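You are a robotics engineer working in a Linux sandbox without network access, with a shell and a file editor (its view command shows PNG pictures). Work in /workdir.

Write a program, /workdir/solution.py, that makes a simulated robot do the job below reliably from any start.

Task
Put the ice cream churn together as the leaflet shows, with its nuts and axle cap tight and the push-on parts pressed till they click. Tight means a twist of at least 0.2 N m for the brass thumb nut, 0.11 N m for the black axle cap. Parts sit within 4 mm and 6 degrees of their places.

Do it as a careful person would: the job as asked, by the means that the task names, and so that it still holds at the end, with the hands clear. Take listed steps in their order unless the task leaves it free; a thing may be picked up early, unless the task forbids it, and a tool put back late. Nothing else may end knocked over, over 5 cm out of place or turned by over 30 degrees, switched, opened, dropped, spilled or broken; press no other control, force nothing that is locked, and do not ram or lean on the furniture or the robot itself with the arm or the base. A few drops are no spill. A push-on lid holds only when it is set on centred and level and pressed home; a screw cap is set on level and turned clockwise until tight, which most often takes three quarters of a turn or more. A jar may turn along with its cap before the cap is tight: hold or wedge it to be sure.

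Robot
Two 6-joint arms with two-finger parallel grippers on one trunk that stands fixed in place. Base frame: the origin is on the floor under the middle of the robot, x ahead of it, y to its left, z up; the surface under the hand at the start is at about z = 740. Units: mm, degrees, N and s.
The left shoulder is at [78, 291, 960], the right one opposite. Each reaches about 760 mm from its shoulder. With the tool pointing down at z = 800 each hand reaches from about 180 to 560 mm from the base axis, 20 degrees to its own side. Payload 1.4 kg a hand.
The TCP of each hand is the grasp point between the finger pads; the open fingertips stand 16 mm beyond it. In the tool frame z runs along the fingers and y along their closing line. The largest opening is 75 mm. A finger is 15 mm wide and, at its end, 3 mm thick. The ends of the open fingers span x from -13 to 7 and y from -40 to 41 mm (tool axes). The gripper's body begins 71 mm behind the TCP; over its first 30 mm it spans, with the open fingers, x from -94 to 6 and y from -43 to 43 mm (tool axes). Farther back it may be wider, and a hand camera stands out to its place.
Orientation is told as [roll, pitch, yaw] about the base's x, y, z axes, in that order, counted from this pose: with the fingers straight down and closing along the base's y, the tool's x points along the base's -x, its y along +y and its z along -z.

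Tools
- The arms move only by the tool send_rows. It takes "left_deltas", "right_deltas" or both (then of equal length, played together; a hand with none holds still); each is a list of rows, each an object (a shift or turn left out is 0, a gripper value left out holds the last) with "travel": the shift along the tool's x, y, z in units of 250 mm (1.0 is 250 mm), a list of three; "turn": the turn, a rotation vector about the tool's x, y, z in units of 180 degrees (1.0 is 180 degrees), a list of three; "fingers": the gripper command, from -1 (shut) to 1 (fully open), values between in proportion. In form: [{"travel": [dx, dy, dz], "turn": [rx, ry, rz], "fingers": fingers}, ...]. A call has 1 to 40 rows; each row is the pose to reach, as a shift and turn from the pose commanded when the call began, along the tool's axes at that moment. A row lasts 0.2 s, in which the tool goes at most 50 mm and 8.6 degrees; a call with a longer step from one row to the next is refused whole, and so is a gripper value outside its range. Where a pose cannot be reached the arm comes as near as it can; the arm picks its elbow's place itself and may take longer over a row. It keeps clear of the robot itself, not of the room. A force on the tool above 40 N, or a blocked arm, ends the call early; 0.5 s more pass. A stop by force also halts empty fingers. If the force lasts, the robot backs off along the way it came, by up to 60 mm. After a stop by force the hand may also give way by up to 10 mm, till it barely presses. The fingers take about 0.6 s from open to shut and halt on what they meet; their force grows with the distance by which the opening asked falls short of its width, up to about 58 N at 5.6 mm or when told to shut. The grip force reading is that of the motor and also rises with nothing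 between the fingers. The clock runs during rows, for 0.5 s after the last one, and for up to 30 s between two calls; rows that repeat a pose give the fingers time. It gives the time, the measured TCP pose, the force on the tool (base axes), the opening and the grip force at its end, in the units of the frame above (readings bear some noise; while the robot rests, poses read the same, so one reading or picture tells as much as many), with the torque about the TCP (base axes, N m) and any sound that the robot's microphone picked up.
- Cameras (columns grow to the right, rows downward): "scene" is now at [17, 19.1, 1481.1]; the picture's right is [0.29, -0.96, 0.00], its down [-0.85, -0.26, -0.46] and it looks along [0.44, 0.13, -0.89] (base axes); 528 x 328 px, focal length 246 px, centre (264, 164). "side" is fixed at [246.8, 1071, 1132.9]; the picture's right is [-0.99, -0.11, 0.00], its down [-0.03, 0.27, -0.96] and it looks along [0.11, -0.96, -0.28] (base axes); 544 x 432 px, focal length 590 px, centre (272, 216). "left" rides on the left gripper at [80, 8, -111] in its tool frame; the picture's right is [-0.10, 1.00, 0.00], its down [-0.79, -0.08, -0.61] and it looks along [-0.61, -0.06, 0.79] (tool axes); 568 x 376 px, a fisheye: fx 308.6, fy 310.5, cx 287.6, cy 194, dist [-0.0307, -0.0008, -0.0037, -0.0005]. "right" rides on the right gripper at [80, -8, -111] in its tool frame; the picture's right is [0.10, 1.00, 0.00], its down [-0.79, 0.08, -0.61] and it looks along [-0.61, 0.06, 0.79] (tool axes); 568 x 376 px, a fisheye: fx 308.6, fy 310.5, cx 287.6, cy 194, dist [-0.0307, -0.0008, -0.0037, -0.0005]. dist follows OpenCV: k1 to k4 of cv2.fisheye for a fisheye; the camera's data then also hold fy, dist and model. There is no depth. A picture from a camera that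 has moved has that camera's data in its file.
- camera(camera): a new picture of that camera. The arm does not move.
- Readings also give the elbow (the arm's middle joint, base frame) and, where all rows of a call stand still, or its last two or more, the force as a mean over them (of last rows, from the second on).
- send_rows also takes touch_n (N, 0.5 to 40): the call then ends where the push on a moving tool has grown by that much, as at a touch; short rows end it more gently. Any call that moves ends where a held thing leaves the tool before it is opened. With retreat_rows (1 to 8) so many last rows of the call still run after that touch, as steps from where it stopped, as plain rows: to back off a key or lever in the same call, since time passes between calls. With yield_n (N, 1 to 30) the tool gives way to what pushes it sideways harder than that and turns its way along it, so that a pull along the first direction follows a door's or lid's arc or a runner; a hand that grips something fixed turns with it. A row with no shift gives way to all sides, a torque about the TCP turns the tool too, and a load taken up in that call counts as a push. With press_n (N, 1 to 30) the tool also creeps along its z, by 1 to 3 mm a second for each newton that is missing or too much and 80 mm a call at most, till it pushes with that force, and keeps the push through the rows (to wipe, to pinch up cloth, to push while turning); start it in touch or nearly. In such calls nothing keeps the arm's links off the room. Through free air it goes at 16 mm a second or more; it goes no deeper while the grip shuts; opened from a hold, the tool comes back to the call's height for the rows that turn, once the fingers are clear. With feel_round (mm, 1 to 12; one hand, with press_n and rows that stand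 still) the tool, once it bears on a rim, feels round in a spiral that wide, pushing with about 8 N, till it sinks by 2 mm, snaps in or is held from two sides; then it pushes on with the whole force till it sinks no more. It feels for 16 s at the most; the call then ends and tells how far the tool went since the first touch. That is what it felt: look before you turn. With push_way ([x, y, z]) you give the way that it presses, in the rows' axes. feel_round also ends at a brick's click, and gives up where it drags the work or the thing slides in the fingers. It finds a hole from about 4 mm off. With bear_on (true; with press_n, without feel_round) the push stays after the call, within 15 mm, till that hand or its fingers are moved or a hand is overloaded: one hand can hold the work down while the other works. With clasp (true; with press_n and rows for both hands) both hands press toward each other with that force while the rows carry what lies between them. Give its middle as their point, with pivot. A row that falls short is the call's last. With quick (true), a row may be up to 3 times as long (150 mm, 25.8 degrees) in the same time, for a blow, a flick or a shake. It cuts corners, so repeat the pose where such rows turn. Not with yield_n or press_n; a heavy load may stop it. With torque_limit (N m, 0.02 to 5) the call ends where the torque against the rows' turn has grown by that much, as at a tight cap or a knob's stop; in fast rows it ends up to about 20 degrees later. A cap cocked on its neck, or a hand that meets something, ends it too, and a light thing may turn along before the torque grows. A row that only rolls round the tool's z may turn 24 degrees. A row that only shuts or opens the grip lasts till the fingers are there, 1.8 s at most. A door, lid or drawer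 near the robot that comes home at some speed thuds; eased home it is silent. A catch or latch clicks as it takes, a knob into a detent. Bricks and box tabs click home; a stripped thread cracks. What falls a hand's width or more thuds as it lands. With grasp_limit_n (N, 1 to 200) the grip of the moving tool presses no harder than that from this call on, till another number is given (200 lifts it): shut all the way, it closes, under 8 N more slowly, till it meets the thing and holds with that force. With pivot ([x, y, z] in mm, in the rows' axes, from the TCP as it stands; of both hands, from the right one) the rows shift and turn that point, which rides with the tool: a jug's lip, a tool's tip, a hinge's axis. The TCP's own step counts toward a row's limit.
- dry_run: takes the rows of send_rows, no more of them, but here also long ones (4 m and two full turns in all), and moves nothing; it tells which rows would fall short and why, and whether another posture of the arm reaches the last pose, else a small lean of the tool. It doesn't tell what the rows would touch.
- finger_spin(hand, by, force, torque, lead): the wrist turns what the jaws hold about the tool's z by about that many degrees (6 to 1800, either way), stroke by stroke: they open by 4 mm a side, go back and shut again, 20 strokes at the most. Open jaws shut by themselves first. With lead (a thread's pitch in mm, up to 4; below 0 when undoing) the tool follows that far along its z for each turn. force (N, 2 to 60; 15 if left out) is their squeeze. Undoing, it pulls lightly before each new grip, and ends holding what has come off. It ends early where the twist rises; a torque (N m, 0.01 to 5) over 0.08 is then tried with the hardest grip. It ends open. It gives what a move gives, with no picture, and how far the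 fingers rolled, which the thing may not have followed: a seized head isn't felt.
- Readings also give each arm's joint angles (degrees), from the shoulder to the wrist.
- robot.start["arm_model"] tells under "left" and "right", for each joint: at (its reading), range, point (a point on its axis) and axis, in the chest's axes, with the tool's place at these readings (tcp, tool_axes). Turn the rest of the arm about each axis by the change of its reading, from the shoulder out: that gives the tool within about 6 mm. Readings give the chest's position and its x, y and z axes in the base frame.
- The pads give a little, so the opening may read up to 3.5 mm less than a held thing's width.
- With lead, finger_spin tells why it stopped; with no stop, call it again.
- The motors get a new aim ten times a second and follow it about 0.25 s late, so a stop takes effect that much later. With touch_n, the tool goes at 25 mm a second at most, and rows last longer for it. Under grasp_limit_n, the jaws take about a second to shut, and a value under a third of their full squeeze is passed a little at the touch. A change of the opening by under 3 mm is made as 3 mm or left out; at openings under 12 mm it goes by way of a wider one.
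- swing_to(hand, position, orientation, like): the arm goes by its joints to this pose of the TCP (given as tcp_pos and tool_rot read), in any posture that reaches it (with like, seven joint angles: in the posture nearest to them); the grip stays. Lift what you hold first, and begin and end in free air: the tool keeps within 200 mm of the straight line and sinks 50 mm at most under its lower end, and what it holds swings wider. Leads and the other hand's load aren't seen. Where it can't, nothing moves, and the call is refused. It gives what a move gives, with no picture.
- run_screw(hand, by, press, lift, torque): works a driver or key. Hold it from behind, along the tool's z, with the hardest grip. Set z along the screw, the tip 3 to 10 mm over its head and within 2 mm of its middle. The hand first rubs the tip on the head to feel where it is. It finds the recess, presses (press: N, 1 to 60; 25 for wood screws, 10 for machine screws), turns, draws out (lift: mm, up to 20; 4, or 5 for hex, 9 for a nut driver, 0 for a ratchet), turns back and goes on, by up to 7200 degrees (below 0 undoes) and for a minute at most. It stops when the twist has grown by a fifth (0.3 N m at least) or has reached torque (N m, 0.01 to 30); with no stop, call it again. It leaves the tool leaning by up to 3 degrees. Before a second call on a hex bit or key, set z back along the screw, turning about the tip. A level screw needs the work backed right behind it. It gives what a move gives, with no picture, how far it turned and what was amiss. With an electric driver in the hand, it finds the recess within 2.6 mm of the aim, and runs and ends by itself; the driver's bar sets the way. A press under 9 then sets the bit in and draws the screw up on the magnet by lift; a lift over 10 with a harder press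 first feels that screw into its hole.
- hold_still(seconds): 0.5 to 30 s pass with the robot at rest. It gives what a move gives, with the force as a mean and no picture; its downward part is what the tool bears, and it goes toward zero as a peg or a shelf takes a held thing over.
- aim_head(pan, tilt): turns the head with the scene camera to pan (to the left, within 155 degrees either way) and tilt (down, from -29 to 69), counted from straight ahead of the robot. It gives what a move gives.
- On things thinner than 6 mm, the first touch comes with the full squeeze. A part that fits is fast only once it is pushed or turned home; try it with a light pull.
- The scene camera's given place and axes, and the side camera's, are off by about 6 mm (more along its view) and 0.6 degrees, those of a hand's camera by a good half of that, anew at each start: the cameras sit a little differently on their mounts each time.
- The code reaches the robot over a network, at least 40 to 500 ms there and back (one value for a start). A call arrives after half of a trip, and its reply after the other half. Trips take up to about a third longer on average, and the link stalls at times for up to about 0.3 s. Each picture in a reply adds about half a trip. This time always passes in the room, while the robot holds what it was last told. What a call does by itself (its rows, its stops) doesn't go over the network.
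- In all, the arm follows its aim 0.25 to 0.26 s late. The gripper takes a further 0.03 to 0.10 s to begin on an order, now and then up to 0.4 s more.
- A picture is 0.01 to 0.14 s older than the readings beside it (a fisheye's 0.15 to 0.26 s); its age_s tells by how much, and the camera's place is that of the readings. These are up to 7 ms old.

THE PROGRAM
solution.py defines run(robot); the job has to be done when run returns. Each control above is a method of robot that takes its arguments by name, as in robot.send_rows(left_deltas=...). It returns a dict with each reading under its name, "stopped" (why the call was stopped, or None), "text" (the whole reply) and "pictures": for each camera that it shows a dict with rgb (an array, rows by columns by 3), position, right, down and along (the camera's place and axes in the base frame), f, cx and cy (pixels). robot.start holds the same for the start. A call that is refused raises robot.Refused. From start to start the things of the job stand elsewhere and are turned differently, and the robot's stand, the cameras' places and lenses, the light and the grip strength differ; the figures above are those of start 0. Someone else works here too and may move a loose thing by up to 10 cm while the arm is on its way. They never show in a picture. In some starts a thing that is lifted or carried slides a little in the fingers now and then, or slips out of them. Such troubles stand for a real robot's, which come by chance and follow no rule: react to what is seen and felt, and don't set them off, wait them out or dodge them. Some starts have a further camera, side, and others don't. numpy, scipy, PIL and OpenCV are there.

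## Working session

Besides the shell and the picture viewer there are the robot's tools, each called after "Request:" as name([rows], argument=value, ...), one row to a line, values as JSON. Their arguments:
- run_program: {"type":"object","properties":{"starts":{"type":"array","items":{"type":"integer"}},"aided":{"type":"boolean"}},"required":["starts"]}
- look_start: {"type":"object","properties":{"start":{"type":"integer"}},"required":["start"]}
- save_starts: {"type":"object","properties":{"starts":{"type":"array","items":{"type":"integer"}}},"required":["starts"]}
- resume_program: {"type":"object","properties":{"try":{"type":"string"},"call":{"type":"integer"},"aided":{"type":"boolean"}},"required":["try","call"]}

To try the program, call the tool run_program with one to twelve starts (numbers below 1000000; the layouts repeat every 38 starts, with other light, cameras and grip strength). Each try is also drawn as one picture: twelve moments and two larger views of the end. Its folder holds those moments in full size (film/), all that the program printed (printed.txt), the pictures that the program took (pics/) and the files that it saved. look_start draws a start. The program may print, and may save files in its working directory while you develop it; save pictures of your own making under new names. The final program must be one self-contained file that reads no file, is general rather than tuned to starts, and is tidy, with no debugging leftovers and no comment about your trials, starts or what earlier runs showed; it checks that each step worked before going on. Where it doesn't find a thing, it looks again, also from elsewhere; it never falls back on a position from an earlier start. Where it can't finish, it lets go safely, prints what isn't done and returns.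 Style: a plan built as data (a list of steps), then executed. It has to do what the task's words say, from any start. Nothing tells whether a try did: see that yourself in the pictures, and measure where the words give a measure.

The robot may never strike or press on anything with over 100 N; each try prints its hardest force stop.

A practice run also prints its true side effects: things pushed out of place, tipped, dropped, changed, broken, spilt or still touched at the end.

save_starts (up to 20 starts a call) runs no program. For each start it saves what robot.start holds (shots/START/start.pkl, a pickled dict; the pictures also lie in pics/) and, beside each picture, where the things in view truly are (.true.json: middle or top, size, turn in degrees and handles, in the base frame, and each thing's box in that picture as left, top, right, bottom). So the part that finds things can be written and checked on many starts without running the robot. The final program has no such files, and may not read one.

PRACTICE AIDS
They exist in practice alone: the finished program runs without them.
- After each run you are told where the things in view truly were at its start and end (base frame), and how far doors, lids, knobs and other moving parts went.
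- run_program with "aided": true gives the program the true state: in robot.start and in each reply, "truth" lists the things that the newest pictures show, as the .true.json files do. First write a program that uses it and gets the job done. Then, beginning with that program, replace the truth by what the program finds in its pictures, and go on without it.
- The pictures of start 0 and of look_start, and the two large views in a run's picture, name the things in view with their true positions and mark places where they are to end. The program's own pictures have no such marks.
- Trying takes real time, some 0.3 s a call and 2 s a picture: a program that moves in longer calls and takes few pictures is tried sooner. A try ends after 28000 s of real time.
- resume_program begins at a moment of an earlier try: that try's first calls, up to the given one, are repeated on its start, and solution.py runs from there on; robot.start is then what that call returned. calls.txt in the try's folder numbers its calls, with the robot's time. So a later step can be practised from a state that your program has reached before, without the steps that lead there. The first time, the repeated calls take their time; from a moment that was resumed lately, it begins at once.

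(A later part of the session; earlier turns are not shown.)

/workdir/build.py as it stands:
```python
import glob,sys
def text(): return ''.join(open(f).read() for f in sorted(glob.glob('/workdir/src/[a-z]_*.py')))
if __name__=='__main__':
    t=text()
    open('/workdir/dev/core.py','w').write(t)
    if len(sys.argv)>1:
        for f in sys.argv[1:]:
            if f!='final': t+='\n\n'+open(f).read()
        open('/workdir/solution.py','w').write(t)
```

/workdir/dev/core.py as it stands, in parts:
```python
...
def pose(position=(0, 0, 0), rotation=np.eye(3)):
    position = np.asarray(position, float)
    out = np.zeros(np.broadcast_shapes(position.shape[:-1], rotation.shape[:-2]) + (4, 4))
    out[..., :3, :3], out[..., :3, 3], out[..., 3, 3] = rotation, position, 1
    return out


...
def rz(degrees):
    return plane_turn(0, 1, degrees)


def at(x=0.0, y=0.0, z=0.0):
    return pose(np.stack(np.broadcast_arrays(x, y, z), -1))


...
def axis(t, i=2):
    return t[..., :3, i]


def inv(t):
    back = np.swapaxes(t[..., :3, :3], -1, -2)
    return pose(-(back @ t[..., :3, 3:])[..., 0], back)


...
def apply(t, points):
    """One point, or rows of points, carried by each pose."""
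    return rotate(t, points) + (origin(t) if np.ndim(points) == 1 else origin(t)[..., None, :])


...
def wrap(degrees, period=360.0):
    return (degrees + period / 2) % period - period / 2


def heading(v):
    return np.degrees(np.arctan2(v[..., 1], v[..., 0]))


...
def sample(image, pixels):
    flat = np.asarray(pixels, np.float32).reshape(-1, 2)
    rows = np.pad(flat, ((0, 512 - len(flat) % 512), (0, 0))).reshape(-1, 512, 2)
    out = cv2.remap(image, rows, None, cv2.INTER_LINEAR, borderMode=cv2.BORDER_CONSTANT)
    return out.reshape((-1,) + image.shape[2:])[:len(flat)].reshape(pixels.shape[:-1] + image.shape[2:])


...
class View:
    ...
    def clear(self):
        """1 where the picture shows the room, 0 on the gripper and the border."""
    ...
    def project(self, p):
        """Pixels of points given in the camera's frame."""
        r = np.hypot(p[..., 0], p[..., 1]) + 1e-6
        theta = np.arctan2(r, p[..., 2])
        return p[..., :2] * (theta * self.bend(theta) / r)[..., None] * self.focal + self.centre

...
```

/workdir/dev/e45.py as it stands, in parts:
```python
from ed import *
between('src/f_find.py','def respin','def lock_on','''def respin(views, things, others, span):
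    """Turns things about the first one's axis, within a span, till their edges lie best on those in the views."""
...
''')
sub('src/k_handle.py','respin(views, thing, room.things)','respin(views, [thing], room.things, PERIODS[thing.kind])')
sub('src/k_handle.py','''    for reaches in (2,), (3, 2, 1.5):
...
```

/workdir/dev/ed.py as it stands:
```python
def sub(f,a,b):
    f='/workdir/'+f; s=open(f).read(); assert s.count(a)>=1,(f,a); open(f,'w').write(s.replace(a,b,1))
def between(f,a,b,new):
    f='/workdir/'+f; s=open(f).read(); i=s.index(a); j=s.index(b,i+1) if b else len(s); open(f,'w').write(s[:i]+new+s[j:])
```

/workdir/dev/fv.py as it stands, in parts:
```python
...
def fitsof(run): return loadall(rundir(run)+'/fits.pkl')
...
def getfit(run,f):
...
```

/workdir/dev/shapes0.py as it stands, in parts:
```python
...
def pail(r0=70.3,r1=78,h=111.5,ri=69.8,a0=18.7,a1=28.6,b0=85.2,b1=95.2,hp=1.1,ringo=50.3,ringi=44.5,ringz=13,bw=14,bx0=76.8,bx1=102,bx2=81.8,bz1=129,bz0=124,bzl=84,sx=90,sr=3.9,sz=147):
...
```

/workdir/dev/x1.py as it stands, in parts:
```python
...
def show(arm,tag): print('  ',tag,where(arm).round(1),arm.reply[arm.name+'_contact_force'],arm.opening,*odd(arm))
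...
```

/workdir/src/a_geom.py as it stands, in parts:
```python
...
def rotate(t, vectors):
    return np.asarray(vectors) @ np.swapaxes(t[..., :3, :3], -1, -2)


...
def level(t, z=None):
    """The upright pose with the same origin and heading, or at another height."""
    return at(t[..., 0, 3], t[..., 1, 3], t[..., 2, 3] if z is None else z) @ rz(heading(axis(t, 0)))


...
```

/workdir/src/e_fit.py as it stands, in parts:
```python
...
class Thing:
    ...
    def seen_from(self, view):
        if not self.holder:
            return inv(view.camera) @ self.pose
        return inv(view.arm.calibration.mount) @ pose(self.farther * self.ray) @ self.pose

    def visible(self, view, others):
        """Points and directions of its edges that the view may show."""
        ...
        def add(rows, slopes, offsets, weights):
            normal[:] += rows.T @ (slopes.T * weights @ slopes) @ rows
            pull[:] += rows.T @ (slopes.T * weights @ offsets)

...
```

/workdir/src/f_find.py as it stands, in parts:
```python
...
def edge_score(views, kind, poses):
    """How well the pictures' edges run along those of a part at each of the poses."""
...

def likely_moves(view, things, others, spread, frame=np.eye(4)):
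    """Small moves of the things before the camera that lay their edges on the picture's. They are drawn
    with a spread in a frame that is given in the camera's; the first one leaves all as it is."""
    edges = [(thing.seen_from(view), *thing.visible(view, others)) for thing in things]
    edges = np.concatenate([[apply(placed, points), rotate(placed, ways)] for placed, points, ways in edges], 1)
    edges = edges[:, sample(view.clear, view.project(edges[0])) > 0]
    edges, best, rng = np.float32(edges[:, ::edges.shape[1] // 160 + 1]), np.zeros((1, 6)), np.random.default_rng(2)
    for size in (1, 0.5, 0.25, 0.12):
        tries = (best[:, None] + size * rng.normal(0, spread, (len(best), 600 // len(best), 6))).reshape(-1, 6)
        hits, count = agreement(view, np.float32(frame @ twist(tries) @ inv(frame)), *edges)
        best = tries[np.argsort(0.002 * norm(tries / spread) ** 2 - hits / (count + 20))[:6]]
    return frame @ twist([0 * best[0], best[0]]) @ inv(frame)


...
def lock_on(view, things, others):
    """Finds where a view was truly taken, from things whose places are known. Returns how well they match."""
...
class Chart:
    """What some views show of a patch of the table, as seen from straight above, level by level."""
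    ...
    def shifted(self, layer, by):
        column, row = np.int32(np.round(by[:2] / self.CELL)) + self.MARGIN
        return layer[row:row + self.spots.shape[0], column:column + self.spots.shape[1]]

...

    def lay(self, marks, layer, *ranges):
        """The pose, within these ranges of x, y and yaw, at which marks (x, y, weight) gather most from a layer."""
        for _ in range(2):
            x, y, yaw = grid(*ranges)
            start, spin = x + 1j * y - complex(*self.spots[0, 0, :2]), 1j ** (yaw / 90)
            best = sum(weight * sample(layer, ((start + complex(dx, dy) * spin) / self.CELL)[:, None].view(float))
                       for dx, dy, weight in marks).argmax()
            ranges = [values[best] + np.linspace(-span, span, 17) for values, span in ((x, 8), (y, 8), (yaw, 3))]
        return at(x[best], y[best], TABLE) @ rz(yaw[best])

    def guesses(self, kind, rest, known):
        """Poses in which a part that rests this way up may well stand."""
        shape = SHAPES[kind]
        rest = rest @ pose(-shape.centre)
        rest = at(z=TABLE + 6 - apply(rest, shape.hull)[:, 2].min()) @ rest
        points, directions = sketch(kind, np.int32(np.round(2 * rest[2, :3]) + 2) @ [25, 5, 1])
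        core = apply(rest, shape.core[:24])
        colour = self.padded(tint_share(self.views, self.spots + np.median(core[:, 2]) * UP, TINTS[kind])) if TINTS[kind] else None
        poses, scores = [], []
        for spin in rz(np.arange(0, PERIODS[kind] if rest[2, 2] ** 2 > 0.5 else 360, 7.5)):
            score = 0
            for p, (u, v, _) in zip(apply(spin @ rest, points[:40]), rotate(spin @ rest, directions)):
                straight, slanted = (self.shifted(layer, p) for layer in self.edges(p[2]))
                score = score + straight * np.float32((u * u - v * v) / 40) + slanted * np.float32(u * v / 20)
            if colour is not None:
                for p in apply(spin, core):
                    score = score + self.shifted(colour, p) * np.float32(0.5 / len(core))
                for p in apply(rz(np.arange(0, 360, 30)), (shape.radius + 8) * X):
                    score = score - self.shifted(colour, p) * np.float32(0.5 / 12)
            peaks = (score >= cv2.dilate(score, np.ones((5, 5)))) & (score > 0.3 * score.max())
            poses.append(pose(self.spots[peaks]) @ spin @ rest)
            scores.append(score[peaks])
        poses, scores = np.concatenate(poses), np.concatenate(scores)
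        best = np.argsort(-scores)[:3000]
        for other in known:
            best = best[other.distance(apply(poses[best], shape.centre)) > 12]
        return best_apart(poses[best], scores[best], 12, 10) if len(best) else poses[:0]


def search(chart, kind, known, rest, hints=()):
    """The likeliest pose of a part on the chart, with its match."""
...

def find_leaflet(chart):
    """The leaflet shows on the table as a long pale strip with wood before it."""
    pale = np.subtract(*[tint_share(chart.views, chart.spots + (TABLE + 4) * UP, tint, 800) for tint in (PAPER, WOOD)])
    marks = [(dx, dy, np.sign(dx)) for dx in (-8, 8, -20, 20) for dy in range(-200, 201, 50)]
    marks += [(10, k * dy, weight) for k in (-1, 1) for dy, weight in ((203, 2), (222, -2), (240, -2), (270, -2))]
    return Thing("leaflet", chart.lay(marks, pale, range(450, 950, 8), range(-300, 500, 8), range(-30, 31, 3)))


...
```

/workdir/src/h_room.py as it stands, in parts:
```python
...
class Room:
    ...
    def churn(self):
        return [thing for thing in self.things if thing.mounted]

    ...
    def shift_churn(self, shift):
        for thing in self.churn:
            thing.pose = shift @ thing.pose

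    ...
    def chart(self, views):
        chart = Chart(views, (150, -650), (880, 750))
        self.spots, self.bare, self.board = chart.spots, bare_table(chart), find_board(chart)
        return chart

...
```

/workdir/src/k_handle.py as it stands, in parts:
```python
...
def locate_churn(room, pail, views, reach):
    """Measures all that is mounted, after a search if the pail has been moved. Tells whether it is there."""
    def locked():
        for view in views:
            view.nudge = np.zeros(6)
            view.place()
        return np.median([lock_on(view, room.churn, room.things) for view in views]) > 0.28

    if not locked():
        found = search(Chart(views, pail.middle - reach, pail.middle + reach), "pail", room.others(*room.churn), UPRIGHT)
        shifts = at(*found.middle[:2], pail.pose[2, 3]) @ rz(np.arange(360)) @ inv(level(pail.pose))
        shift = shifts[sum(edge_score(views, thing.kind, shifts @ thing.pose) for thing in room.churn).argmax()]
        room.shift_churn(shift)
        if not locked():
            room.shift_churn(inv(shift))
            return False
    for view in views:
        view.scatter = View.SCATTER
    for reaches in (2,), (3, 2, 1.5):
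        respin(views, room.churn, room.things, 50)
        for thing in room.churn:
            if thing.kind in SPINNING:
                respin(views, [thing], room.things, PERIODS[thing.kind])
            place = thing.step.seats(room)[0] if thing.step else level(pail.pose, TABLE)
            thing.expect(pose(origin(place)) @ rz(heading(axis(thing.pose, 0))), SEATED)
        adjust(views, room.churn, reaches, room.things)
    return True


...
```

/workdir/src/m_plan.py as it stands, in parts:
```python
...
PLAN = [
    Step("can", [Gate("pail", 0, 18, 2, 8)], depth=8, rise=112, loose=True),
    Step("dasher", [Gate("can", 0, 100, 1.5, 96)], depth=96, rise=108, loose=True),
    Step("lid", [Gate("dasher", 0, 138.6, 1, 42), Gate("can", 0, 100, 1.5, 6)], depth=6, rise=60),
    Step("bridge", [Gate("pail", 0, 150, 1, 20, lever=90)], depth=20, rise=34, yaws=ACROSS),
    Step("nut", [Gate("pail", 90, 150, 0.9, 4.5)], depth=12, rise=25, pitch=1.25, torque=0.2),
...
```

```bash
cd /workdir && cat src/l_mount.py src/g_arm.py src/i_survey.py; cat dev/main.py
```

```text
# ---------------------------------------------------------------- putting parts together

def align(room, arm, step):
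    """Measures in a new picture how the hand, and the part in it, stand to the churn."""
    kinds = {"pail", "bridge", "cover", *(gate.on for gate in step.gates if not gate.swings)}
    view, firm = arm.look(), [thing for thing in room.churn if thing.kind in kinds]
    if arm.held:
        follow(room, arm.held, view)
    if lock_on(view, firm, room.things) < 0.2:
        raise Trouble("the churn is not where it was")
    if step.gates[-1].swings:
        lever = room.mounted(step.gates[-1].on)
        respin([view], [lever], room.things, 24)
        lever.expect(lever.pose, (*FIXED[:5], 4))
        adjust([view], firm + [lever], (3, 2, 1.5), room.things)
    arm.steer_by(view)


class Fitting:
    """Guides a held part onto the churn."""

    HOVER = 6.0

    def __init__(self, room, arm, step):
        self.room, self.arm, self.step, self.part, self.clicks = room, arm, step, arm.held, arm.clicks
        self.yaw = rz(step.yaws[easiest(room, arm, step.seats(room), step.rise)])

    @property
    def clicked(self):
        return self.step.click and self.arm.clicks > self.clicks

    def place(self, gate):
        """Where a gate is; all count as turned like the last one."""
        return pose(origin(gate.place(self.room)), self.step.gates[-1].place(self.room)[:3, :3])

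    def tool(self, place, height=0.0):
        return place @ at(z=height) @ self.yaw @ inv(self.part.pose)

    def offset(self, place):
        """The part's x, y, z and yaw, counted from a place."""
        return untwist(inv(place) @ self.arm.tool @ self.part.pose @ inv(self.yaw))[[0, 1, 2, 5]]

    def approach(self, seat):
        self.room.go(self.arm, self.arm.joints(self.tool(seat, self.step.rise)), rest=3)
        align(self.room, self.arm, self.step)

    def lower(self, place, height):
        for _ in range(8):
            above = self.offset(place)[2]
            self.arm.slide(self.tool(place, max(height, above - 25)), 0.12)
            if above < height + 25:
                return
        raise Trouble(f"the {self.part.kind} is stuck")

    def poke(self, place, hover=HOVER):
        """Lowers the part lightly at a place, by the shoulder alone, and measures where it gets to."""
        arm = self.arm
        shoulder = np.degrees(1 / (norm(origin(place)[:2] - arm.base) - 20))
        if (sunk := hover - self.offset(place)[2]) > hover / 2:
            arm.relax()
            arm.lead(arm.q - sunk * shoulder * np.eye(6)[1], 0.1)
        arm.settle(self.tool(place), origin(self.part.pose), 0.4, hover * shoulder, tries=5)
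        arm.lead(arm.q + ((self.offset(place)[2] + hover / 2) * shoulder + 0.3) * np.eye(6)[1], 0.04)
        arm.bear(2.5)
        align(self.room, arm, self.step)

    def entries(self, gate):
        """Pokes about, and yields each place at which the part sinks into the gate. Each poke tells something
        of how far the measurements are out, which is most along the camera's ray."""
        place, rng = self.place(gate), self.room.rng
        ray, closing = rotate(inv(place) @ self.arm.tool, np.array([self.part.ray, Y]))
        errors = rng.standard_t(4, (3000, 3)) * [0.7, 0.7, 0.3] + rng.standard_t(4, (3000, 1)) * ray * [1, 1, 0]
        pokes, top, drop = [], -np.inf if self.step.torque else 0, min(0.55 * gate.travel, 4)

        def fits(off):
            miss = np.hypot(norm(off[..., :2]), gate.lever * np.radians(off[..., 2]))
            return 0.01 + 0.4 * (1 + np.tanh((gate.play - miss) / 0.7))

        for _ in range(14):
            belief = np.prod([np.ones(len(errors))] + [fit if z < top - drop else 1 - fit for z, fit in pokes], 0)
            aims = -errors[rng.choice(len(errors), 80, p=belief / belief.sum())]
            aim = aims[(fits(aims[:, None] + errors) @ belief).argmax()] * [1, 1, bool(gate.lever)]
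            if top == -np.inf:
                aim = 6 * closing * [1, 1, 0]  # A touch beside the hole gives the height of the peg's top.
            self.poke(place @ at(*aim[:2]) @ rz(aim[2]))
            place = self.place(gate)
            x, y, z, yaw = self.offset(place)
            if z < top - drop and np.hypot(x, y) < 7 or self.clicked:
                yield place @ at(x, y) @ rz(yaw)
                if z < -5:
                    break
                top = z
            if top > -np.inf or np.hypot(x, y) > 3:
                pokes.append((z, np.maximum(fits(aim + errors), fits([x, y, yaw] + errors))))
                top = max(top, z)
        raise Trouble(f"the {self.part.kind} does not go on")

    def push_home(self, seat):
        """Presses the part down, ever harder if it has to click. Tells whether it is home."""
        if self.offset(seat)[2] > 6:
            self.lower(seat, 3)
        if self.step.loose:
            self.poke(at(*self.room.mounted("pail").middle[:2], seat[2, 3]) @ pose(rotation=seat[:3, :3]), 3)
        for force in range(4, 35 if self.step.click else 5 if self.step.loose else 14, 3):
            if not self.clicked:
                self.arm.bear(force)
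        if self.step.click:
            return self.clicked
        self.arm.bear(2)
        align(self.room, self.arm, self.step)
        return self.offset(seat)[2] < 3.5

    def straighten(self, gate):
        """Leads what the part was pushed onto back to its own seat, from which it may have swung."""
        arm, base = self.arm, self.room.mounted(gate.on)
        arm.relax()
        align(self.room, arm, self.step)
        off = apply(base.step.seats(self.room)[0], gate.x * X) - origin(arm.tool @ self.part.pose)
        if norm(off[:2]) > 2:
            arm.settle(at(*off[:2]) @ arm.tool, origin(self.part.pose), 1, tries=4)

    def run(self):
        *first, last = self.step.gates
        self.part.step, self.part.hints = self.step, [self.place(last) @ at(z=-last.travel) @ self.yaw]
        self.approach(self.place(last) @ at(z=-self.step.depth))
        for gate in first:
            self.lower(self.place(gate), self.HOVER + 3)
            next(self.entries(gate))
        self.lower(self.place(last), self.HOVER + 3)
        for place in self.entries(last):
            if self.step.torque or self.push_home(place @ at(z=-self.step.depth)):
                break
        self.part.mounted = True
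        if last.swings:
            self.straighten(last)
        release(self.room, self.arm)


class Screwing:
    """Screws a nut or cap down, stroke by stroke: briskly and with a light grip while it runs free,
    then in small steps and with a firm grip."""

    def __init__(self, room, part, step):
        self.room, self.part, self.step, self.hold = room, part, step, HOLDS[part.kind][0]
        self.seat, self.twists = step.seats(room)[0], [0.05] * 5
        self.arm, self.tools = plan_stroke(room, part, self.seat)

    @property
    def left(self):
        """The degrees that are left to turn, going by the thread."""
        return (self.step.depth - self.step.gates[-1].travel) / self.step.pitch * 360 - self.part.turned

    def load(self, last):
        """The last twists that were felt, beyond the friction of the wrist."""
        return np.array(self.twists[-last:]) - min(np.median(self.twists), 0.08)

    def turn(self, way, press, speed):
        arm = self.arm
        arm.glide(way[1:] + arm.lag(np.sign(np.diff(way, axis=0))) + arm.effort(origin(self.seat), -press * UP), speed)
        self.twists.append(arm.reply[arm.name + "_moment"][2])
        self.part.turned += 3 * (len(way) - 1)

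    def grip(self, force):
        self.arm.shut(force)
        if not self.hold.met(self.arm.opening):
            self.part.mounted = self.part.turned > 0
            raise Trouble(f"the fingers missed the {self.part.kind}")

    def stroke(self):
        """Grips and turns once. Tells whether the part is tight."""
        way = self.arm.joints(self.part.pose @ self.tools)
        done = int(np.clip((self.left - 45) / 3, 0, len(way) - 1)) if self.load(1)[0] < 0.1 else 0
        if done:
            self.grip(20)
            self.turn(way[:done + 1], 3, 2 if self.part.turned else 1)
        if done < len(way) - 1:
            self.grip(self.hold.force)
        while done < len(way) - 1:
            loaded = self.load(4).max() > 0.08
            ahead = done + (1 if loaded else 3)
            self.turn(way[done:ahead + 1], 7 if loaded else 3, 1)
            if done and self.load(2).min() > self.step.torque + 0.08:
                return True
            done = ahead
        return False

    def run(self):
        room, arm, part = self.room, self.arm, self.part
        room.make_way(arm)
        arm.open(self.hold.width + 14)
        room.go(arm, arm.joints(self.seat @ at(z=30) @ self.tools[0]), rest=3)
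        for count in range(round((max(self.left, 0) + 1100) / (3 * len(self.tools)))):
            part.pose = self.seat @ at(z=max(self.left, 0) / 360 * self.step.pitch)
            if count % 5 == 0:
                align(room, arm, self.step)
                arm.slide(part.pose @ self.tools[0], 0.2)
                arm.settle(part.pose @ self.tools[0], PAD, 1, tries=2)
            if self.stroke():
                return release(room, arm)
            arm.relax()
            arm.open(self.hold.width + 14)
            arm.lead(arm.joints(part.pose @ self.tools[::6][::-1]), 2, rest=2)
        raise Trouble(f"the {part.kind} does not get tight")


def check_seat(room, part, step):
    """Looks the churn over and makes sure that the part sits where it should, unless it was felt to."""
    seat = origin(step.seats(room)[0])
    for start in origin(part.pose), seat:
        part.pose = level(pose(start, part.pose[:3, :3]), seat[2])
        inspect_churn(room, room.busy_arm)
        off = norm(origin(part.pose) - origin(step.seats(room)[0]))
        if step.click or step.torque or off < 3.8 and part.match > GOOD_MATCH:
            return
    part.mounted = False
    raise Trouble(f"the {part.kind} is not on its seat")


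# ---------------------------------------------------------------- moving an arm

WEIGHTS = {"can": 1.6, "dasher": 0.5, "lid": 0.5, "bridge": 1.0}


class Trouble(Exception):
    """A step did not go as planned."""


# The other two come up where a search or a fit is left with nothing to work on.
MISHAPS = (Trouble, ValueError, IndexError)


class Arm:
    """Drives one arm by its joints, making up for their softness and friction."""

    STIFFNESS = np.radians([80, 80, 80, 10, 10, 10])
    FRICTION = np.array([0.25, 0.8, 0.45, 0.45, 0.4, 0.4])
    PARKED = np.array([-45, -15, 110, 80, 90, 0.0])
    WIDEST = 75.0

    def __init__(self, robot, name, pair):
        self.robot, self.name, self.side, self.pair = robot, name, SIDES[name], pair
        self.q, self.swing, self.held, self.fingers, self.clicks = np.zeros(6), 0, None, 1.0, 0
        self.base = np.array([60, 300 * self.side])
        self.read(robot.start)
        self.aim, self.drift = self.q, np.eye(4)
        self.lags = np.outer([-1, 1], self.FRICTION)
        picture = self.lens = robot.start["pictures"].get(name) or self.picture()
        u, _, v = np.linalg.svd(np.transpose([picture["right"], picture["down"], picture["along"]]))
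        self.calibration = Calibration(self.side, inv(links(self.side, self.q)[-1]) @ pose(picture["position"], u @ v))

    def read(self, reply):
        roll, pitch, yaw = reply[self.name + "_tool_rot"]
        q = joints_for(self.side, pose(reply[self.name + "_tcp_pos"]) @ rz(yaw) @ ry(pitch) @ rx(roll) @ ry(180))
        if abs(q[0] - self.q[0]) > 0.15:
            self.swing = np.sign(q[0] - self.q[0])
        self.q, self.opening, self.reply = q, reply[self.name + "_gripper_width"], self.listen(reply)

    def listen(self, reply):
        self.clicks += any(word in reply["text"].partition("heard:")[2] for word in ("snap", "click"))
        return reply

    @property
    def tool(self):
        """The tool's true pose; `drift` is what the last picture showed it to be off the calibration."""
        return self.drift @ self.calibration.tool(self.q, self.swing)

    def joints(self, tool):
        """What the motors read at a tool pose. Where the arm falls just short of it, the hand leans outward."""
        tool = inv(self.drift) @ tool
        outward = pose(origin(tool)) @ rz(heading(origin(tool)[..., :2] - self.base))
        q = self.calibration.joints(tool, self.swing)
        for lean in ry(-np.arange(0.5, 6, 0.5)):
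            if not (bent := q[..., 2:3] > 29).all():
                q = np.where(bent, q, self.calibration.joints(outward @ lean @ inv(outward) @ tool, self.swing))
        return q

    def margin(self, tools, rise=0):
        """Degrees to the nearest end of a joint's range, at these tool poses and `rise` above them.
        The elbow's last degrees count little, since they add little to the reach."""
        q = np.array([self.calibration.rough_joints(at(z=z) @ tools) for z in {0, rise}])
        return np.fmin(joint_margin(q), 1 + (q[..., 2] - 13.8) ** 2 / 130).min(0)

    def picture(self):
        return self.listen(self.robot.camera(camera=self.name))["pictures"][self.name]

    def look(self):
        return View(self, self.picture())

    def steer_by(self, view):
        self.drift = view.tool @ inv(self.calibration.tool(view.q, view.swing))

    def play(self, aims, **options):
        """Sends one row for each set of joint aims."""
        batch = 10 if options.get("quick") else 20
        for some in np.split(aims, range(batch, len(aims) - 1, batch)):
            steps = untwist(inv(links(self.side, self.aim)[-1]) @ links(self.side, some)[-1])
            rows = [{"travel": list(s[:3] / 250), "turn": list(s[3:] / 180), "fingers": self.fingers} for s in steps]
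            try:
                self.read(self.robot.send_rows(**{self.name + "_deltas": rows}, **options))
            except self.robot.Refused as refusal:
                raise Trouble(f"a move was refused: {refusal}") from refusal
            self.aim = some[-1]
            if self.reply["stopped"] or "out of reach" in self.reply["text"]:
                why = self.reply["stopped"] or "out of reach"
                for arm in self.pair:
                    arm.rebase(self.reply)
                raise Trouble(f"the {self.name} arm was stopped: {why}")

    def rebase(self, reply):
        """Sets the aim to where the arm stands, since a stop of either arm changes the aims of both."""
        with contextlib.suppress(self.robot.Refused):
            self.read(reply)
            self.aim = self.q
            self.read(self.robot.swing_to(hand=self.name, position=reply[self.name + "_tcp_pos"],
                                          orientation=reply[self.name + "_tool_rot"]))

    def glide(self, aims, speed=1.0, rest=1):
        """Leads the aim through these joint angles at a share of the full speed, then rests some rows."""
        if np.isnan(aims).any():
            raise Trouble("a pose is out of reach")
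        aims = np.vstack([self.aim, np.clip(aims, JOINT_RANGE[:, 0] + 0.3, JOINT_RANGE[:, 1] - 0.3)])
        fine = np.vstack([np.linspace(a, b, 12, endpoint=False) for a, b in zip(aims, aims[1:])] + [aims[-1]])
        tools = links(self.side, fine)[-1]
        steps = untwist(inv(tools[:-1]) @ tools[1:])
        gone = np.r_[0, np.cumsum(np.maximum(norm(steps[:, :3]) / 45, norm(steps[:, 3:]) / 8))] / speed
        marks = np.linspace(0, gone[-1], int(gone[-1]) + 2)[1:]
        self.play(np.transpose([np.interp(np.r_[marks, [gone[-1]] * rest], gone, j) for j in fine.T]), quick=speed > 1)

    def lag(self, way):
        """How far the aim has to lead each joint to move it that way (-1, 0 or 1)."""
        lag = self.lags.mean(0) + way * (self.lags[1] - self.lags[0]) / 2
        if self.held:
            lag = lag + self.effort(apply(self.tool, self.held.middle), WEIGHTS.get(self.held.kind, 0.15) * UP)
        return lag

    def lead(self, postures, speed=1.0, rest=1, effort=0):
        """Takes the joints through these postures."""
        postures = np.vstack([self.q, postures])
        leads = self.lag(np.sign(np.diff(postures, axis=0))) + effort
        self.glide(np.stack([postures[:-1] + leads, postures[1:] + leads], 1).reshape(-1, 6), speed, rest)

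    def move(self, postures, speed=1.0, rest=1):
        """Moves through free air, and learns how far the joints trail their aims."""
        before, goal = np.vstack([self.q, postures])[-2:]
        self.lead(postures, speed, rest)
        for lags, way in zip(self.lags, (-1, 1)):
            lags += 0.6 * np.clip(goal - self.q, -0.3, 0.3) * (np.sign(goal - before) == way)

    def line(self, tool):
        """Postures along the straight line to a pose."""
        way = untwist(inv(self.tool) @ tool)
        return self.joints(self.tool @ twist(np.linspace(0, way, int(norm(way) / 12) + 2)[1:]))

    def slide(self, tool, speed=0.3, rest=1):
        self.lead(self.line(tool), speed, rest)

    def settle(self, tool, point, within, raised=0.0, tries=6):
        """Brings a point of the tool frame exactly to where this pose has it, but for `raised`
        degrees of the shoulder. The stiff joints stay where they stick once they are near."""
        lift = raised * np.eye(6)[1]
        for _ in range(tries):
            off = self.joints(tool) - self.q - lift
            off[abs(off) < [0.25, 0.15, 0.25, 0.5, 0.5, 0.25]] = 0
            spots = apply(self.drift @ self.calibration.tool(self.q + lift + off + np.eye(3, 6, 3) * [[1], [1], [0]],
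                                                             np.sign(off[0]) or self.swing), point)[:, :2]
            slopes, miss = (spots[:2] - spots[2]).T, apply(tool, point)[:2] - spots[2]
            if norm(miss) < within and not off.any():
                break
            trim = np.linalg.solve(slopes.T @ slopes + 0.3 * np.eye(2), slopes.T @ miss)
            off[3:5] += trim * (abs(trim) > within / 8)
            self.move(self.q + off, 0.03)

    def effort(self, point, force, moment=np.zeros(3)):
        """How far the aim has to lead the joints for a force at a point and a moment."""
        return joint_torques(self.side, links(self.side, self.q), point, force, moment) / self.STIFFNESS

    def bear(self, force):
        """Presses what it holds straight down, and eases off in all other directions."""
        effort = self.effort(apply(self.tool, origin(self.held.pose)), -force * UP)
        self.glide(self.q + self.lag(np.clip(2 * effort, -1, 1)) + effort, 0.1, 2)

    def relax(self, rest=1):
        self.glide(self.q + self.lag(0), 0.2, rest)

    def open(self, width):
        before, self.fingers = self.fingers, float(min(width, self.WIDEST) * 2 / self.WIDEST - 1)
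        if self.fingers != before:
            self.play(np.tile(self.aim, (2, 1)))

    def shut(self, force):
        self.fingers = -1.0
        self.play(np.tile(self.aim, (6, 1)), grasp_limit_n=force)


def hand_balls(opening):
    """Balls (x, y, z, radius) in the tool frame that cover fingers, gripper and camera."""
    balls = []
    for z, back, thick, count in [(13, -4.5, 3, 4), (8, -9, 4, 4), (2, -14, 5, 5), (-6, -20, 6.5, 5), (-16, -27, 9, 5),
                                  (-28, -35, 14, 4), (-42, -47, 20, 4), (-58, -68, 26, 4)]:
        balls += [(x, sign * (opening + thick) / 2, z, thick / 2)
                  for x in np.linspace(back, 7 - thick / 2, count) for sign in (-1, 1)]
    balls += [(x, y, -80, 17) for x in (-80, -56, -32, -8) for y in (-40, -20, 0, 20, 40)]
    balls += [(-44, 0, z, 42) for z in (-115, -150, -185)]
    return np.array(balls + [(x, 0, -122, 10) for x in (10, 35, 60)] + [(87, y, -120, 16) for y in (-9, 9)])


# ---------------------------------------------------------------- taking stock

SURVEY = {
    "left": [(-33, 30, 81, 79, 53, 92), (13, 10, 96, 72, 59, 109), (20, 48, 27, 85, 90, 100), (35, 12, 76, 73, 99, 97),
             (37, -1, 109, 64, 112, 82), (60, 16, 98, 72, 130, -109), (47, 19, 79, 70, 122, -105),
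             (22, 49, 27, 85, 110, -100), (0, 17, 83, 81, 128, -96), (-25, -6, 119, 30, 99, -107),
             (-29, -11, 105, 59, 88, -76), (-22, 8, 80, 84, 90, 0), (-5, 5, 88, 78, 83, -10)],
    "right": [(-28, 30, 81, 79, 56, 92), (-10, 5, 90, 75, 80, 70), (13, 10, 96, 72, 59, 109), (12, 48, 27, 85, 90, 100),
              (35, 12, 76, 73, 99, 97), (37, -1, 109, 64, 112, 82), (35, 10, 78, 84, 90, 0), (60, 16, 98, 72, 130, -109),
              (47, 19, 79, 70, 122, -105), (38, 49, 27, 85, 105, -100), (40, -6, 119, 45, 99, -107),
              (25, -11, 105, 69, 88, -56), (8, 8, 82, 82, 83, 10)],
}
STOCK = ["pail", "bridge", "large gear", "crank", "nut", "nut", "small gear", "grip", "lid", "can", "dasher", "cap", "cover"]


def survey(room):
    """Looks over the table with both hands, calibrates them and finds every part."""
    views = []
    for arm in room.arms:
        arm.move(Arm.PARKED)
    for arm in room.arms:
        for q in SURVEY[arm.name]:
            arm.move(q, rest=3)
            views.append(arm.look())
        arm.move(Arm.PARKED)
        calibrate_mount(arm, [view for view in views if view.arm is arm])
    calibrate_by_details(room.arms, views)
    room.things = [find_leaflet(Chart(views, (420, -550), (1000, 750)))]
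    chart = room.chart(views)
    for kind in STOCK:
        room.things.append(search(chart, kind, room.things, LYING if kind == "grip" else UPRIGHT))
    parts = room.things[1:]
    parts[0].expect(level(parts[0].pose, TABLE), (8, 8, 0.3, 0.1, 0.1, 30))
    adjust(views, parts, (3, 2, 2), parts, room.arms)
    for part in parts[1:]:
        part.expect_at_rest(0.5)
    adjust(views, parts, (2, 1.5, 1.5), parts, room.arms)


def survey_again(room, things):
    """Looks over the whole table again, from new places, for parts that may have been moved.
    Returns those that were seen."""
    views = []
    for arm in room.arms:
        room.make_way(arm)
        for q in SURVEY[arm.name] + room.rng.uniform(-2, 2, (len(SURVEY[arm.name]), 6)):
            if room.gap_at(arm, q) > 20:
                room.go(arm, q, rest=3)
                views.append(arm.look())
    chart = room.chart(views)
    return [thing for i, thing in enumerate(things)
            if find_again(chart, thing, room.others(*things[i:]), 0.6 * GOOD_MATCH)]
import traceback
_S={}
def log(*a):
    r=_S['robot']
    with open('log.txt','a') as f: print('%4d %5.0f'%(r.n,r.t),*a,file=f)
def tr(kind,near=None):
    w={'can':'cream can','lid':'can lid','large gear':'yellow gear','small gear':'orange gear','crank':'green crank'}.get(kind,kind)
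    L=[t for t in _S['robot'].truth or [] if t['name'].endswith(w)]
    if near is not None: L=sorted(L,key=lambda t:norm(np.array(t['centre'])-near))[:1]
    return ' '.join('T(%d %d %d y%d t%d)'%(*t['centre'],t['yaw'],t['tilt']) for t in L)
def world(th): return th.holder.tool@th.pose if th.holder else th.pose
def desc(th):
    p=world(th); m=apply(p,th.shape.centre)
    return '%s (%.1f %.1f %.1f y%.0f t%.1f m%.2f) %s'%(th.kind,*m,heading(axis(p,0)),angle(axis(p),UP),th.match,tr(th.kind,m))
def odd(r): return [l for l in r['text'].split('\n') if not l.startswith(('left_','right_','time','chest','left joints','right joints','head','camera','picture'))]
class Spy:
    def __init__(s,robot): s.r=robot; s.n=0; s.start=robot.start; s.Refused=robot.Refused; s.truth=robot.start.get('truth'); s.t=0
    def __getattr__(s,k):
        f=getattr(s.r,k)
        def g(**kw):
            r=f(**kw); s.n+=1; s.t=r.get('time',s.t)
            if r.get('truth'): s.truth=r['truth']
            o=[l for l in odd(r) if k!='camera' or 'heard' in l]
            if o: log('      said',str(o)[:200])
            return r
        return g
def wrap_(owner,name,before=None,after=None):
    f=getattr(owner,name) if owner else _G[name]
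    def g(*a,**k):
        if before: before(*a,**k)
        r=f(*a,**k)
        if after: after(r,*a,**k)
        return r
    setattr(owner,name,g) if owner else _G.__setitem__(name,g)
def _gr(g): return 'none' if not g.arm else '%s cost %.1f hold %s tilt %.0f'%(g.arm.name,g.cost,g.hold.point,angle(axis(g.tool),-UP))
def _save(name,room):
    room.calls=_S['robot'].n
    with open('s%d.pkl'%room.calls,'wb') as f: _P(f).dump(room)
    log('==',name,'cpu %.0f'%time.process_time())
wrap_(None,'survey',None,lambda r,room:[log('  ',desc(t)) for t in room.things])
wrap_(None,'carry_out',lambda room,step,part:_save('%d %s'%(PLAN.index(step),step.part),room))
wrap_(None,'recover',lambda room:log(' recover'))
wrap_(None,'plan_move',None,lambda g,room,th,seats,*a:log(' plan',_gr(g),'direct' if g.ends is seats else g.arm and 'relay %s'%origin(g.ends[0])))
wrap_(None,'inspect',None,lambda r,room,arm,th,*a:log(' inspect',desc(th)))
wrap_(None,'inspect_churn',None,lambda r,room,arm:log(' churn %.2f'%_S['lock'],*[desc(t) for t in room.churn if t.kind=='pail' or t is _S.get('part')]))
wrap_(None,'take_hold',None,lambda r,room,th,g,v:log(' hold',desc(th),'lock %.2f'%_S['lock'],'off',apply(inv(g.arm.tool)@th.pose@g.tool,PAD)-PAD,g.arm.opening))
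wrap_(None,'pick',None,lambda r,room,th,g,v:log(' picked',untwist(inv(g.tool@pose(PAD))@inv(inv(g.tool))@th.pose@g.tool@pose(PAD)).round(1),'far %.1f m %.2f'%(th.farther,th.match)))
wrap_(None,'release',lambda room,arm:log(' release',arm.held and desc(arm.held)))
wrap_(None,'better_pail_place',None,lambda r,room:r is None or log(' drag to',origin(r),heading(axis(r,0)).round()))
def _f0(room,th,v): _S['p']=th.pose
def _f1(r,room,th,v):
    d=untwist(inv(_S['p']@th.frame)@th.pose@th.frame)
    if norm(d[:3])>.5 or norm(d[3:])>1.5: log('    follow',d.round(1),'m %.2f'%th.match)
wrap_(None,'follow',_f0,_f1)
def _run0(s): _S['part']=s.part; _save('fit '+s.part.kind,s.room)
wrap_(Fitting,'run',_run0)
wrap_(Fitting,'approach',None,lambda r,s,p:log(' approach',desc(s.part),'drift',untwist(inv(s.arm.calibration.tool(s.arm.q,s.arm.swing))@s.arm.tool).round(1),'q',s.arm.q.round()))
wrap_(Fitting,'entries',lambda s,g:_S.update(gate=s.place(g)))
wrap_(Fitting,'poke',None,lambda r,s,p,*a:log('  poke aim',untwist(inv(_S['gate'])@p)[[0,1,5]].round(1),'got',s.offset(_S['gate']).round(1),'tilt %.1f m %.2f/%.2f'%(angle(axis(world(s.part)),UP),s.part.match,_S['lock']),tr(s.part.kind,origin(p))))
wrap_(Fitting,'lower',None,lambda r,s,p,h:log('  lower',h,s.offset(p).round(1)))
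wrap_(Arm,'bear',None,lambda r,s,f:f!=2.5 and log('   bear',f,origin(world(s.held)).round(1),s.reply[s.name+'_contact_force'],s.opening))
def _st0(s): _S['k']=len(s.twists)
wrap_(Screwing,'stroke',_st0,lambda r,s:log('  stroke',s.part.turned,r,s.arm.opening,' '.join('%d'%(100*t) for t in s.twists[_S['k']:]),tr(s.part.kind,origin(s.seat)),tr('pail')))
wrap_(Screwing,'run',lambda s:log(' screw',s.arm.name,len(s.tools),angle(axis(s.tools[0]),-UP).round()))
wrap_(None,'search',None,lambda r,c,k,*a:log('   search',k,'%.2f'%r.match,r.middle.round(),'lying' if a[1][2,2]<.5 else ''))
wrap_(None,'lock_on',None,lambda r,*a:_S.update(lock=r))
wrap_(None,'survey_again',lambda room,T:log(' survey again'),lambda r,room,T:[log('  ',t in r,desc(t)) for t in T])
wrap_(Fitting,'straighten',lambda s,g:log(' straighten',tr('crank')),lambda r,s,g:log(' straightened',desc(s.part)))
wrap_(None,'calibrate_by_details',None,lambda r,arms,v:_S.update(arms=arms))
wrap_(None,'survey',None,lambda r,room:[log('   cal',a.calibration.errors.round(1)) for a in room.arms])
def _cap(*a):
    if _S['robot'].t>LIMIT or _S.get('troubles',0)>MAXT: raise SystemExit('dev limit')
wrap_(Arm,'look',_cap)
LIMIT,MAXT=3300,7
def _ti(s,*a):
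    Exception.__init__(s,*a); _S['troubles']=_S.get('troubles',0)+1; log('!! trouble',*a,[f.name for f in traceback.extract_stack()[-9:-1] if f.name!='g'])
Trouble.__init__=_ti
MISHAPS=(Trouble,)
_run=run
def run(robot):
    robot=_S['robot']=Spy(robot)
    if RESUME:
        path=RESUME
        def Room_(robot):
            room=restore(path,robot)
            for a in room.arms: a.read(robot.start)
            return room
        _G['survey']=lambda room:None; room=Room_(robot); keep=Room
        class Fake:
            def __new__(c,robot): _G['Room']=keep; return room
        _G['Room']=Fake; del PLAN[:len(room.churn)-1]
    try: _run(robot)
    except BaseException: log(traceback.format_exc()); print(traceback.format_exc()[-700:])
    log('END cpu %.0f'%time.process_time())
RESUME=None
```

```bash
cd /workdir && python3 build.py && cd dev && cat offh.py | head -40 && cat > t49.py <<'E'
from fv import *
import offh, multiprocessing as mp
class R(Room):
    def __init__(s,T): s.things=T
G=lock_on.__globals__
def f(s):
    run=f'034_{s}'; F={}
    for e in fitsof(run):
        if e['by']=='locate_churn': F[e['views'][-1]['n']]=e
    o=[]; rng=np.random.default_rng(s); seen=set(); L=[]
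    def lo(*a): r=lock_on(*a); L.append('%.2f'%r); return r
    def se(*a): r=search(*a); L.append('S%.2f %s'%(r.match,(r.middle-P0).round())); return r
    G['lock_on']=lo; G['search']=se
    for n,e in F.items():
        cnt=sum(t['fit'] for t in e['things'])
        if cnt in seen or cnt not in(5,7,10,13): continue
        seen.add(cnt)
        for d,sh in ((0,0),(-15,0),(8,30)):
            V,T=getfit(run,e); T.sort(key=lambda t:t.kind!='pail')
            for t in T:
                t.mounted=t.fit
                if t.fit and t.kind!='pail': t.step=min([p for p in PLAN if p.part==t.kind],key=lambda p:abs(p.gates[-1].x-apply(inv(T[0].pose),t.middle)[0]))
            room=R(T); p=T[0]; P0=p.middle; y0=heading(axis(p.pose,0)); room.shift_churn(at(sh,sh)@p.pose@rz(d)@inv(p.pose)); t0=time.time(); L.clear()
            ok=locate_churn(room,p,V,200)
            o.append(f'{s} {cnt} {d} {ok} {round(wrap(heading(axis(p.pose,0))-y0,360))} '+' '.join(L))
    print('\n'.join(o),flush=True)
with mp.Pool(2) as p: p.map(f,[0,1,7,15],1)
E
python3 t49.py
```

```text
import os; os.environ["OPENBLAS_NUM_THREADS"]="1"
import sys; sys.path.insert(0,'/workdir'); sys.path.insert(0,'/workdir/dev')
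from build import text
OFFLINE=1
exec(text()); exec(open('/workdir/dev/hooks.py').read())
from mont import mont
import glob
def dots(v,uv,box=None,k=2.5,col=(255,0,255),gamma=1,im=None):
    l,t,r,b=box or (0,0,568,376)
    if im is None: im=cv2.resize((255*(v.rgb[t:b,l:r]/255)**gamma).astype(np.uint8),None,fx=k,fy=k,interpolation=cv2.INTER_CUBIC)
    for p in (uv-[l,t]+.5)*k-.5: cv2.circle(im,tuple((p*16).round().astype(int)),10,col,-1,cv2.LINE_AA,4)
    return im
def crop(v,th,T,size=300,show=True,pad=1.25,gamma=.7):
    pl=th.seen_from(v); c=apply(pl,th.shape.centre); r=int(np.clip(310*th.shape.radius*pad/norm(c),10,180)); u=np.clip(v.project(c).round().astype(int),[r,r],[568-r,376-r])
    uv=[v.project(apply(t.seen_from(v),t.shape.outline(origin(inv(t.seen_from(v))))[0])) for t in T if t.holder in(None,v.arm)] if show else []
    return dots(v,np.concatenate(uv+[np.zeros((0,2))]),(u[0]-r,u[1]-r,u[0]+r,u[1]+r),size/2/r,gamma=gamma)
1 5 0 True 0 0.45 0.45 0.45
1 5 -15 True 0 0.19 0.23 0.25 S0.21 [ 0.00  0.00  0.00] 0.44 0.46 0.44
1 5 8 True 0 0.05 0.04 0.03 S0.13 [ 1.00  0.00  2.00] 0.45 0.46 0.44
1 7 0 True 0 0.51 0.52 0.55
1 7 -15 False -15 0.18 0.24 0.19 S0.05 [  8.00 -11.00   2.00] 0.26 0.20 0.29
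1 7 8 True 0 0.05 0.05 0.06 S0.05 [ 8.00 -4.00 -6.00] 0.30 0.36 0.30
1 10 0 True 0 0.44 0.46 0.44
1 10 -15 False -15 0.20 0.17 0.14 S0.06 [-3.00 -6.00  8.00] 0.22 0.10 0.18
1 10 8 True 0 0.05 0.05 0.05 S0.05 [-4.00  1.00  7.00] 0.42 0.45 0.43
1 13 0 True 0 0.46 0.47 0.44
1 13 -15 True 0 0.26 0.17 0.13 S0.19 [-0.00 -0.00  0.00] 0.46 0.47 0.44
1 13 8 True 0 0.09 0.05 0.05 S0.09 [-2.00  4.00  6.00] 0.36 0.34 0.30
0 5 0 True 0 0.49 0.51 0.54
0 5 -15 True 0 0.23 0.26 0.31 S0.20 [-0.00 -0.00  0.00] 0.48 0.51 0.54
0 5 8 True 0 0.06 0.03 0.09 S0.10 [ 2.00  3.00  1.00] 0.48 0.51 0.53
0 7 0 True 0 0.49 0.48 0.51
0 7 -15 True 0 0.22 0.20 0.23 S0.11 [-0.00 -0.00 -0.00] 0.49 0.48 0.51
0 7 8 True 0 0.04 0.03 0.09 S0.06 [ 2.00  5.00 -2.00] 0.49 0.44 0.50
0 10 0 True 0 0.50 0.49 0.46
0 10 -15 True 0 0.30 0.25 0.18 S0.24 [ 0.00 -0.00 -0.00] 0.50 0.49 0.46
0 10 8 True 0 0.12 0.06 0.06 S0.11 [ 7.00  2.00  9.00] 0.41 0.35 0.35
0 13 0 True 0 0.39 0.40 0.44
0 13 -15 True 0 0.17 0.13 0.12 S0.09 [ 1.00 -0.00  1.00] 0.38 0.40 0.44
0 13 8 True 0 0.04 0.05 0.06 S0.07 [ 3.00  1.00  1.00] 0.38 0.39 0.43
7 5 0 True 0 0.46 0.47 0.56
7 5 -15 True 0 0.21 0.26 0.21 S0.22 [-0.00  0.00  0.00] 0.45 0.47 0.55
7 5 8 True 0 0.07 0.04 0.04 S0.13 [-3.00 -0.00  1.00] 0.44 0.47 0.53
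7 7 0 True 0 0.41 0.44 0.45
7 7 -15 True 0 0.23 0.18 0.17 S0.08 [-0.00  1.00  0.00] 0.40 0.44 0.45
7 7 8 True 0 0.04 0.05 0.05 S0.07 [ 1.00  0.00 -0.00] 0.41 0.44 0.45
7 10 0 True 0 0.37 0.38 0.36
7 10 -15 False -15 0.13 0.16 0.13 S0.04 [  8.00  32.00   6.00] 0.05 0.05 0.05
7 10 8 False 8 0.05 0.04 0.06 S0.03 [ 19.00  31.00   6.00] 0.06 0.05 0.04
7 13 0 True 0 0.41 0.41 0.41
7 13 -15 True 0 0.17 0.20 0.15 S0.08 [ 0.00  2.00  1.00] 0.40 0.41 0.41
7 13 8 True 0 0.06 0.03 0.06 S0.06 [ 2.00  2.00  3.00] 0.40 0.41 0.41
15 5 0 True 0 0.51 0.52 0.54
15 5 -15 True 0 0.25 0.29 0.27 S0.23 [-0.00  0.00  0.00] 0.50 0.50 0.53
15 5 8 True 0 0.04 0.05 0.03 S0.14 [ 0.00  2.00  4.00] 0.50 0.50 0.52
15 7 0 True 0 0.53 0.51 0.49
15 7 -15 False -15 0.25 0.22 0.19 S0.04 [-22.00  -9.00   6.00] 0.11 0.05 0.07
15 7 8 False 8 0.05 0.04 0.06 S0.04 [-11.00  -9.00   1.00] 0.14 0.13 0.09
15 10 0 True 0 0.42 0.39 0.40
15 10 -15 True 0 0.13 0.20 0.15 S0.11 [-0.00  0.00 -0.00] 0.42 0.40 0.40
15 10 8 True 0 0.05 0.06 0.06 S0.06 [ 1.00 -1.00  4.00] 0.40 0.37 0.39
15 13 0 True 0 0.43 0.38 0.43
15 13 -15 True 0 0.16 0.14 0.17 S0.12 [-0.00  0.00 -0.00] 0.43 0.38 0.43
15 13 8 True 0 0.04 0.07 0.06 S0.05 [10.00 -3.00  1.00] 0.38 0.35 0.40
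```

```bash
cd /workdir && grep -n "def level" -A6 src/a_geom.py && grep -n "def grid" -A4 src/a_geom.py && cat dev/ed.py && cd dev && cat > e46.py <<'E'
from ed import *
F='src/f_find.py'
sub(F,'''    def lay(self, marks''','''    def outlined(self, points, directions):
        """For each cell, how well the chart's edges run along these edge points, once they are shifted there."""
        score = 0
        for p, (u, v, _) in zip(points, directions):
            straight, slanted = (self.shifted(layer, p) for layer in self.edges(p[2]))
            score = score + straight * np.float32(u * u - v * v) + slanted * np.float32(2 * u * v)
        return score / len(points)

    def lay(self, marks''')
sub(F,'''            score = 0
            for p, (u, v, _) in zip(apply(spin @ rest, points[:40]), rotate(spin @ rest, directions)):
                straight, slanted = (self.shifted(layer, p) for layer in self.edges(p[2]))
                score = score + straight * np.float32((u * u - v * v) / 40) + slanted * np.float32(u * v / 20)
''','''            score = self.outlined(apply(spin @ rest, points[:40]), rotate(spin @ rest, directions))
''')
sub(F,'''def likely_moves(view, things, others, spread, frame=np.eye(4)):''','''def edges_in_sight(view, things, others, count):
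    """Up to this many points and directions, in the camera's frame, of the edges of things that a view may show."""
    edges = [(thing.seen_from(view), *thing.visible(view, others)) for thing in things]
    edges = np.concatenate([[apply(placed, points), rotate(placed, ways)] for placed, points, ways in edges], 1)
    edges = edges[:, sample(view.clear, view.project(edges[0])) > 0]
    return np.float32(edges[:, ::edges.shape[1] // count + 1])


def likely_moves(view, things, others, spread, frame=np.eye(4)):''')
sub(F,'''    edges = [(thing.seen_from(view), *thing.visible(view, others)) for thing in things]
    edges = np.concatenate([[apply(placed, points), rotate(placed, ways)] for placed, points, ways in edges], 1)
    edges = edges[:, sample(view.clear, view.project(edges[0])) > 0]
    edges, best, rng = np.float32(edges[:, ::edges.shape[1] // 160 + 1]), np.zeros((1, 6)), np.random.default_rng(2)
''','''    edges, best, rng = edges_in_sight(view, things, others, 160), np.zeros((1, 6)), np.random.default_rng(2)
''')
sub(F,'''def find_leaflet(chart):''','''def find_churn(chart, churn):
    """The likeliest shift across the table of the pail with all that is mounted on it."""
    home, shifts = inv(level(churn[0].pose, 0)), []
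    edges = [(home @ view.camera, *edges_in_sight(view, churn, churn, 70)) for view in chart.views]
    points, directions = np.concatenate([[apply(camera, p), rotate(camera, ways)] for camera, p, ways in edges], 1)
    for spin in rz(np.arange(0, 360, 3)):
        score = chart.outlined(apply(spin, points), rotate(spin, directions))
        shifts.append(pose(chart.spots.reshape(-1, 3)[score.argmax()]) @ spin @ home)
    return shifts[sum(edge_score(chart.views, thing.kind, shifts @ thing.pose) for thing in churn).argmax()]


def find_leaflet(chart):''')
F='src/k_handle.py'
between(F,'''        found = search(Chart(views, pail.middle''','''        room.shift_churn(shift)''','''        shift = find_churn(Chart(views, pail.middle - reach, pail.middle + reach), room.churn)
''')
E
python3 e46.py; sed -n 12,30p ../src/k_handle.py
```

```text
119:def level(t, z=None):
120-    """The upright pose with the same origin and heading, or at another height."""
121-    return at(t[..., 0, 3], t[..., 1, 3], t[..., 2, 3] if z is None else z) @ rz(heading(axis(t, 0)))
122-
123-
124-def grid(*values):
125-    """All combinations of the values, one flat array for each argument."""
124:def grid(*values):
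125-    """All combinations of the values, one flat array for each argument."""
126-    return [g.ravel() for g in np.meshgrid(*values, indexing="ij")]
def sub(f,a,b):
    f='/workdir/'+f; s=open(f).read(); assert s.count(a)>=1,(f,a); open(f,'w').write(s.replace(a,b,1))
def between(f,a,b,new):
    f='/workdir/'+f; s=open(f).read(); i=s.index(a); j=s.index(b,i+1) if b else len(s); open(f,'w').write(s[:i]+new+s[j:])


def locate_churn(room, pail, views, reach):
    """Measures all that is mounted, after a search if the pail has been moved. Tells whether it is there."""
    def locked():
        for view in views:
            view.nudge = np.zeros(6)
            view.place()
        return np.median([lock_on(view, room.churn, room.things) for view in views]) > 0.28

    if not locked():
        shift = find_churn(Chart(views, pail.middle - reach, pail.middle + reach), room.churn)
        room.shift_churn(shift)
        if not locked():
            room.shift_churn(inv(shift))
            return False
    for view in views:
        view.scatter = View.SCATTER
    for reaches in (2,), (3, 2, 1.5):
```

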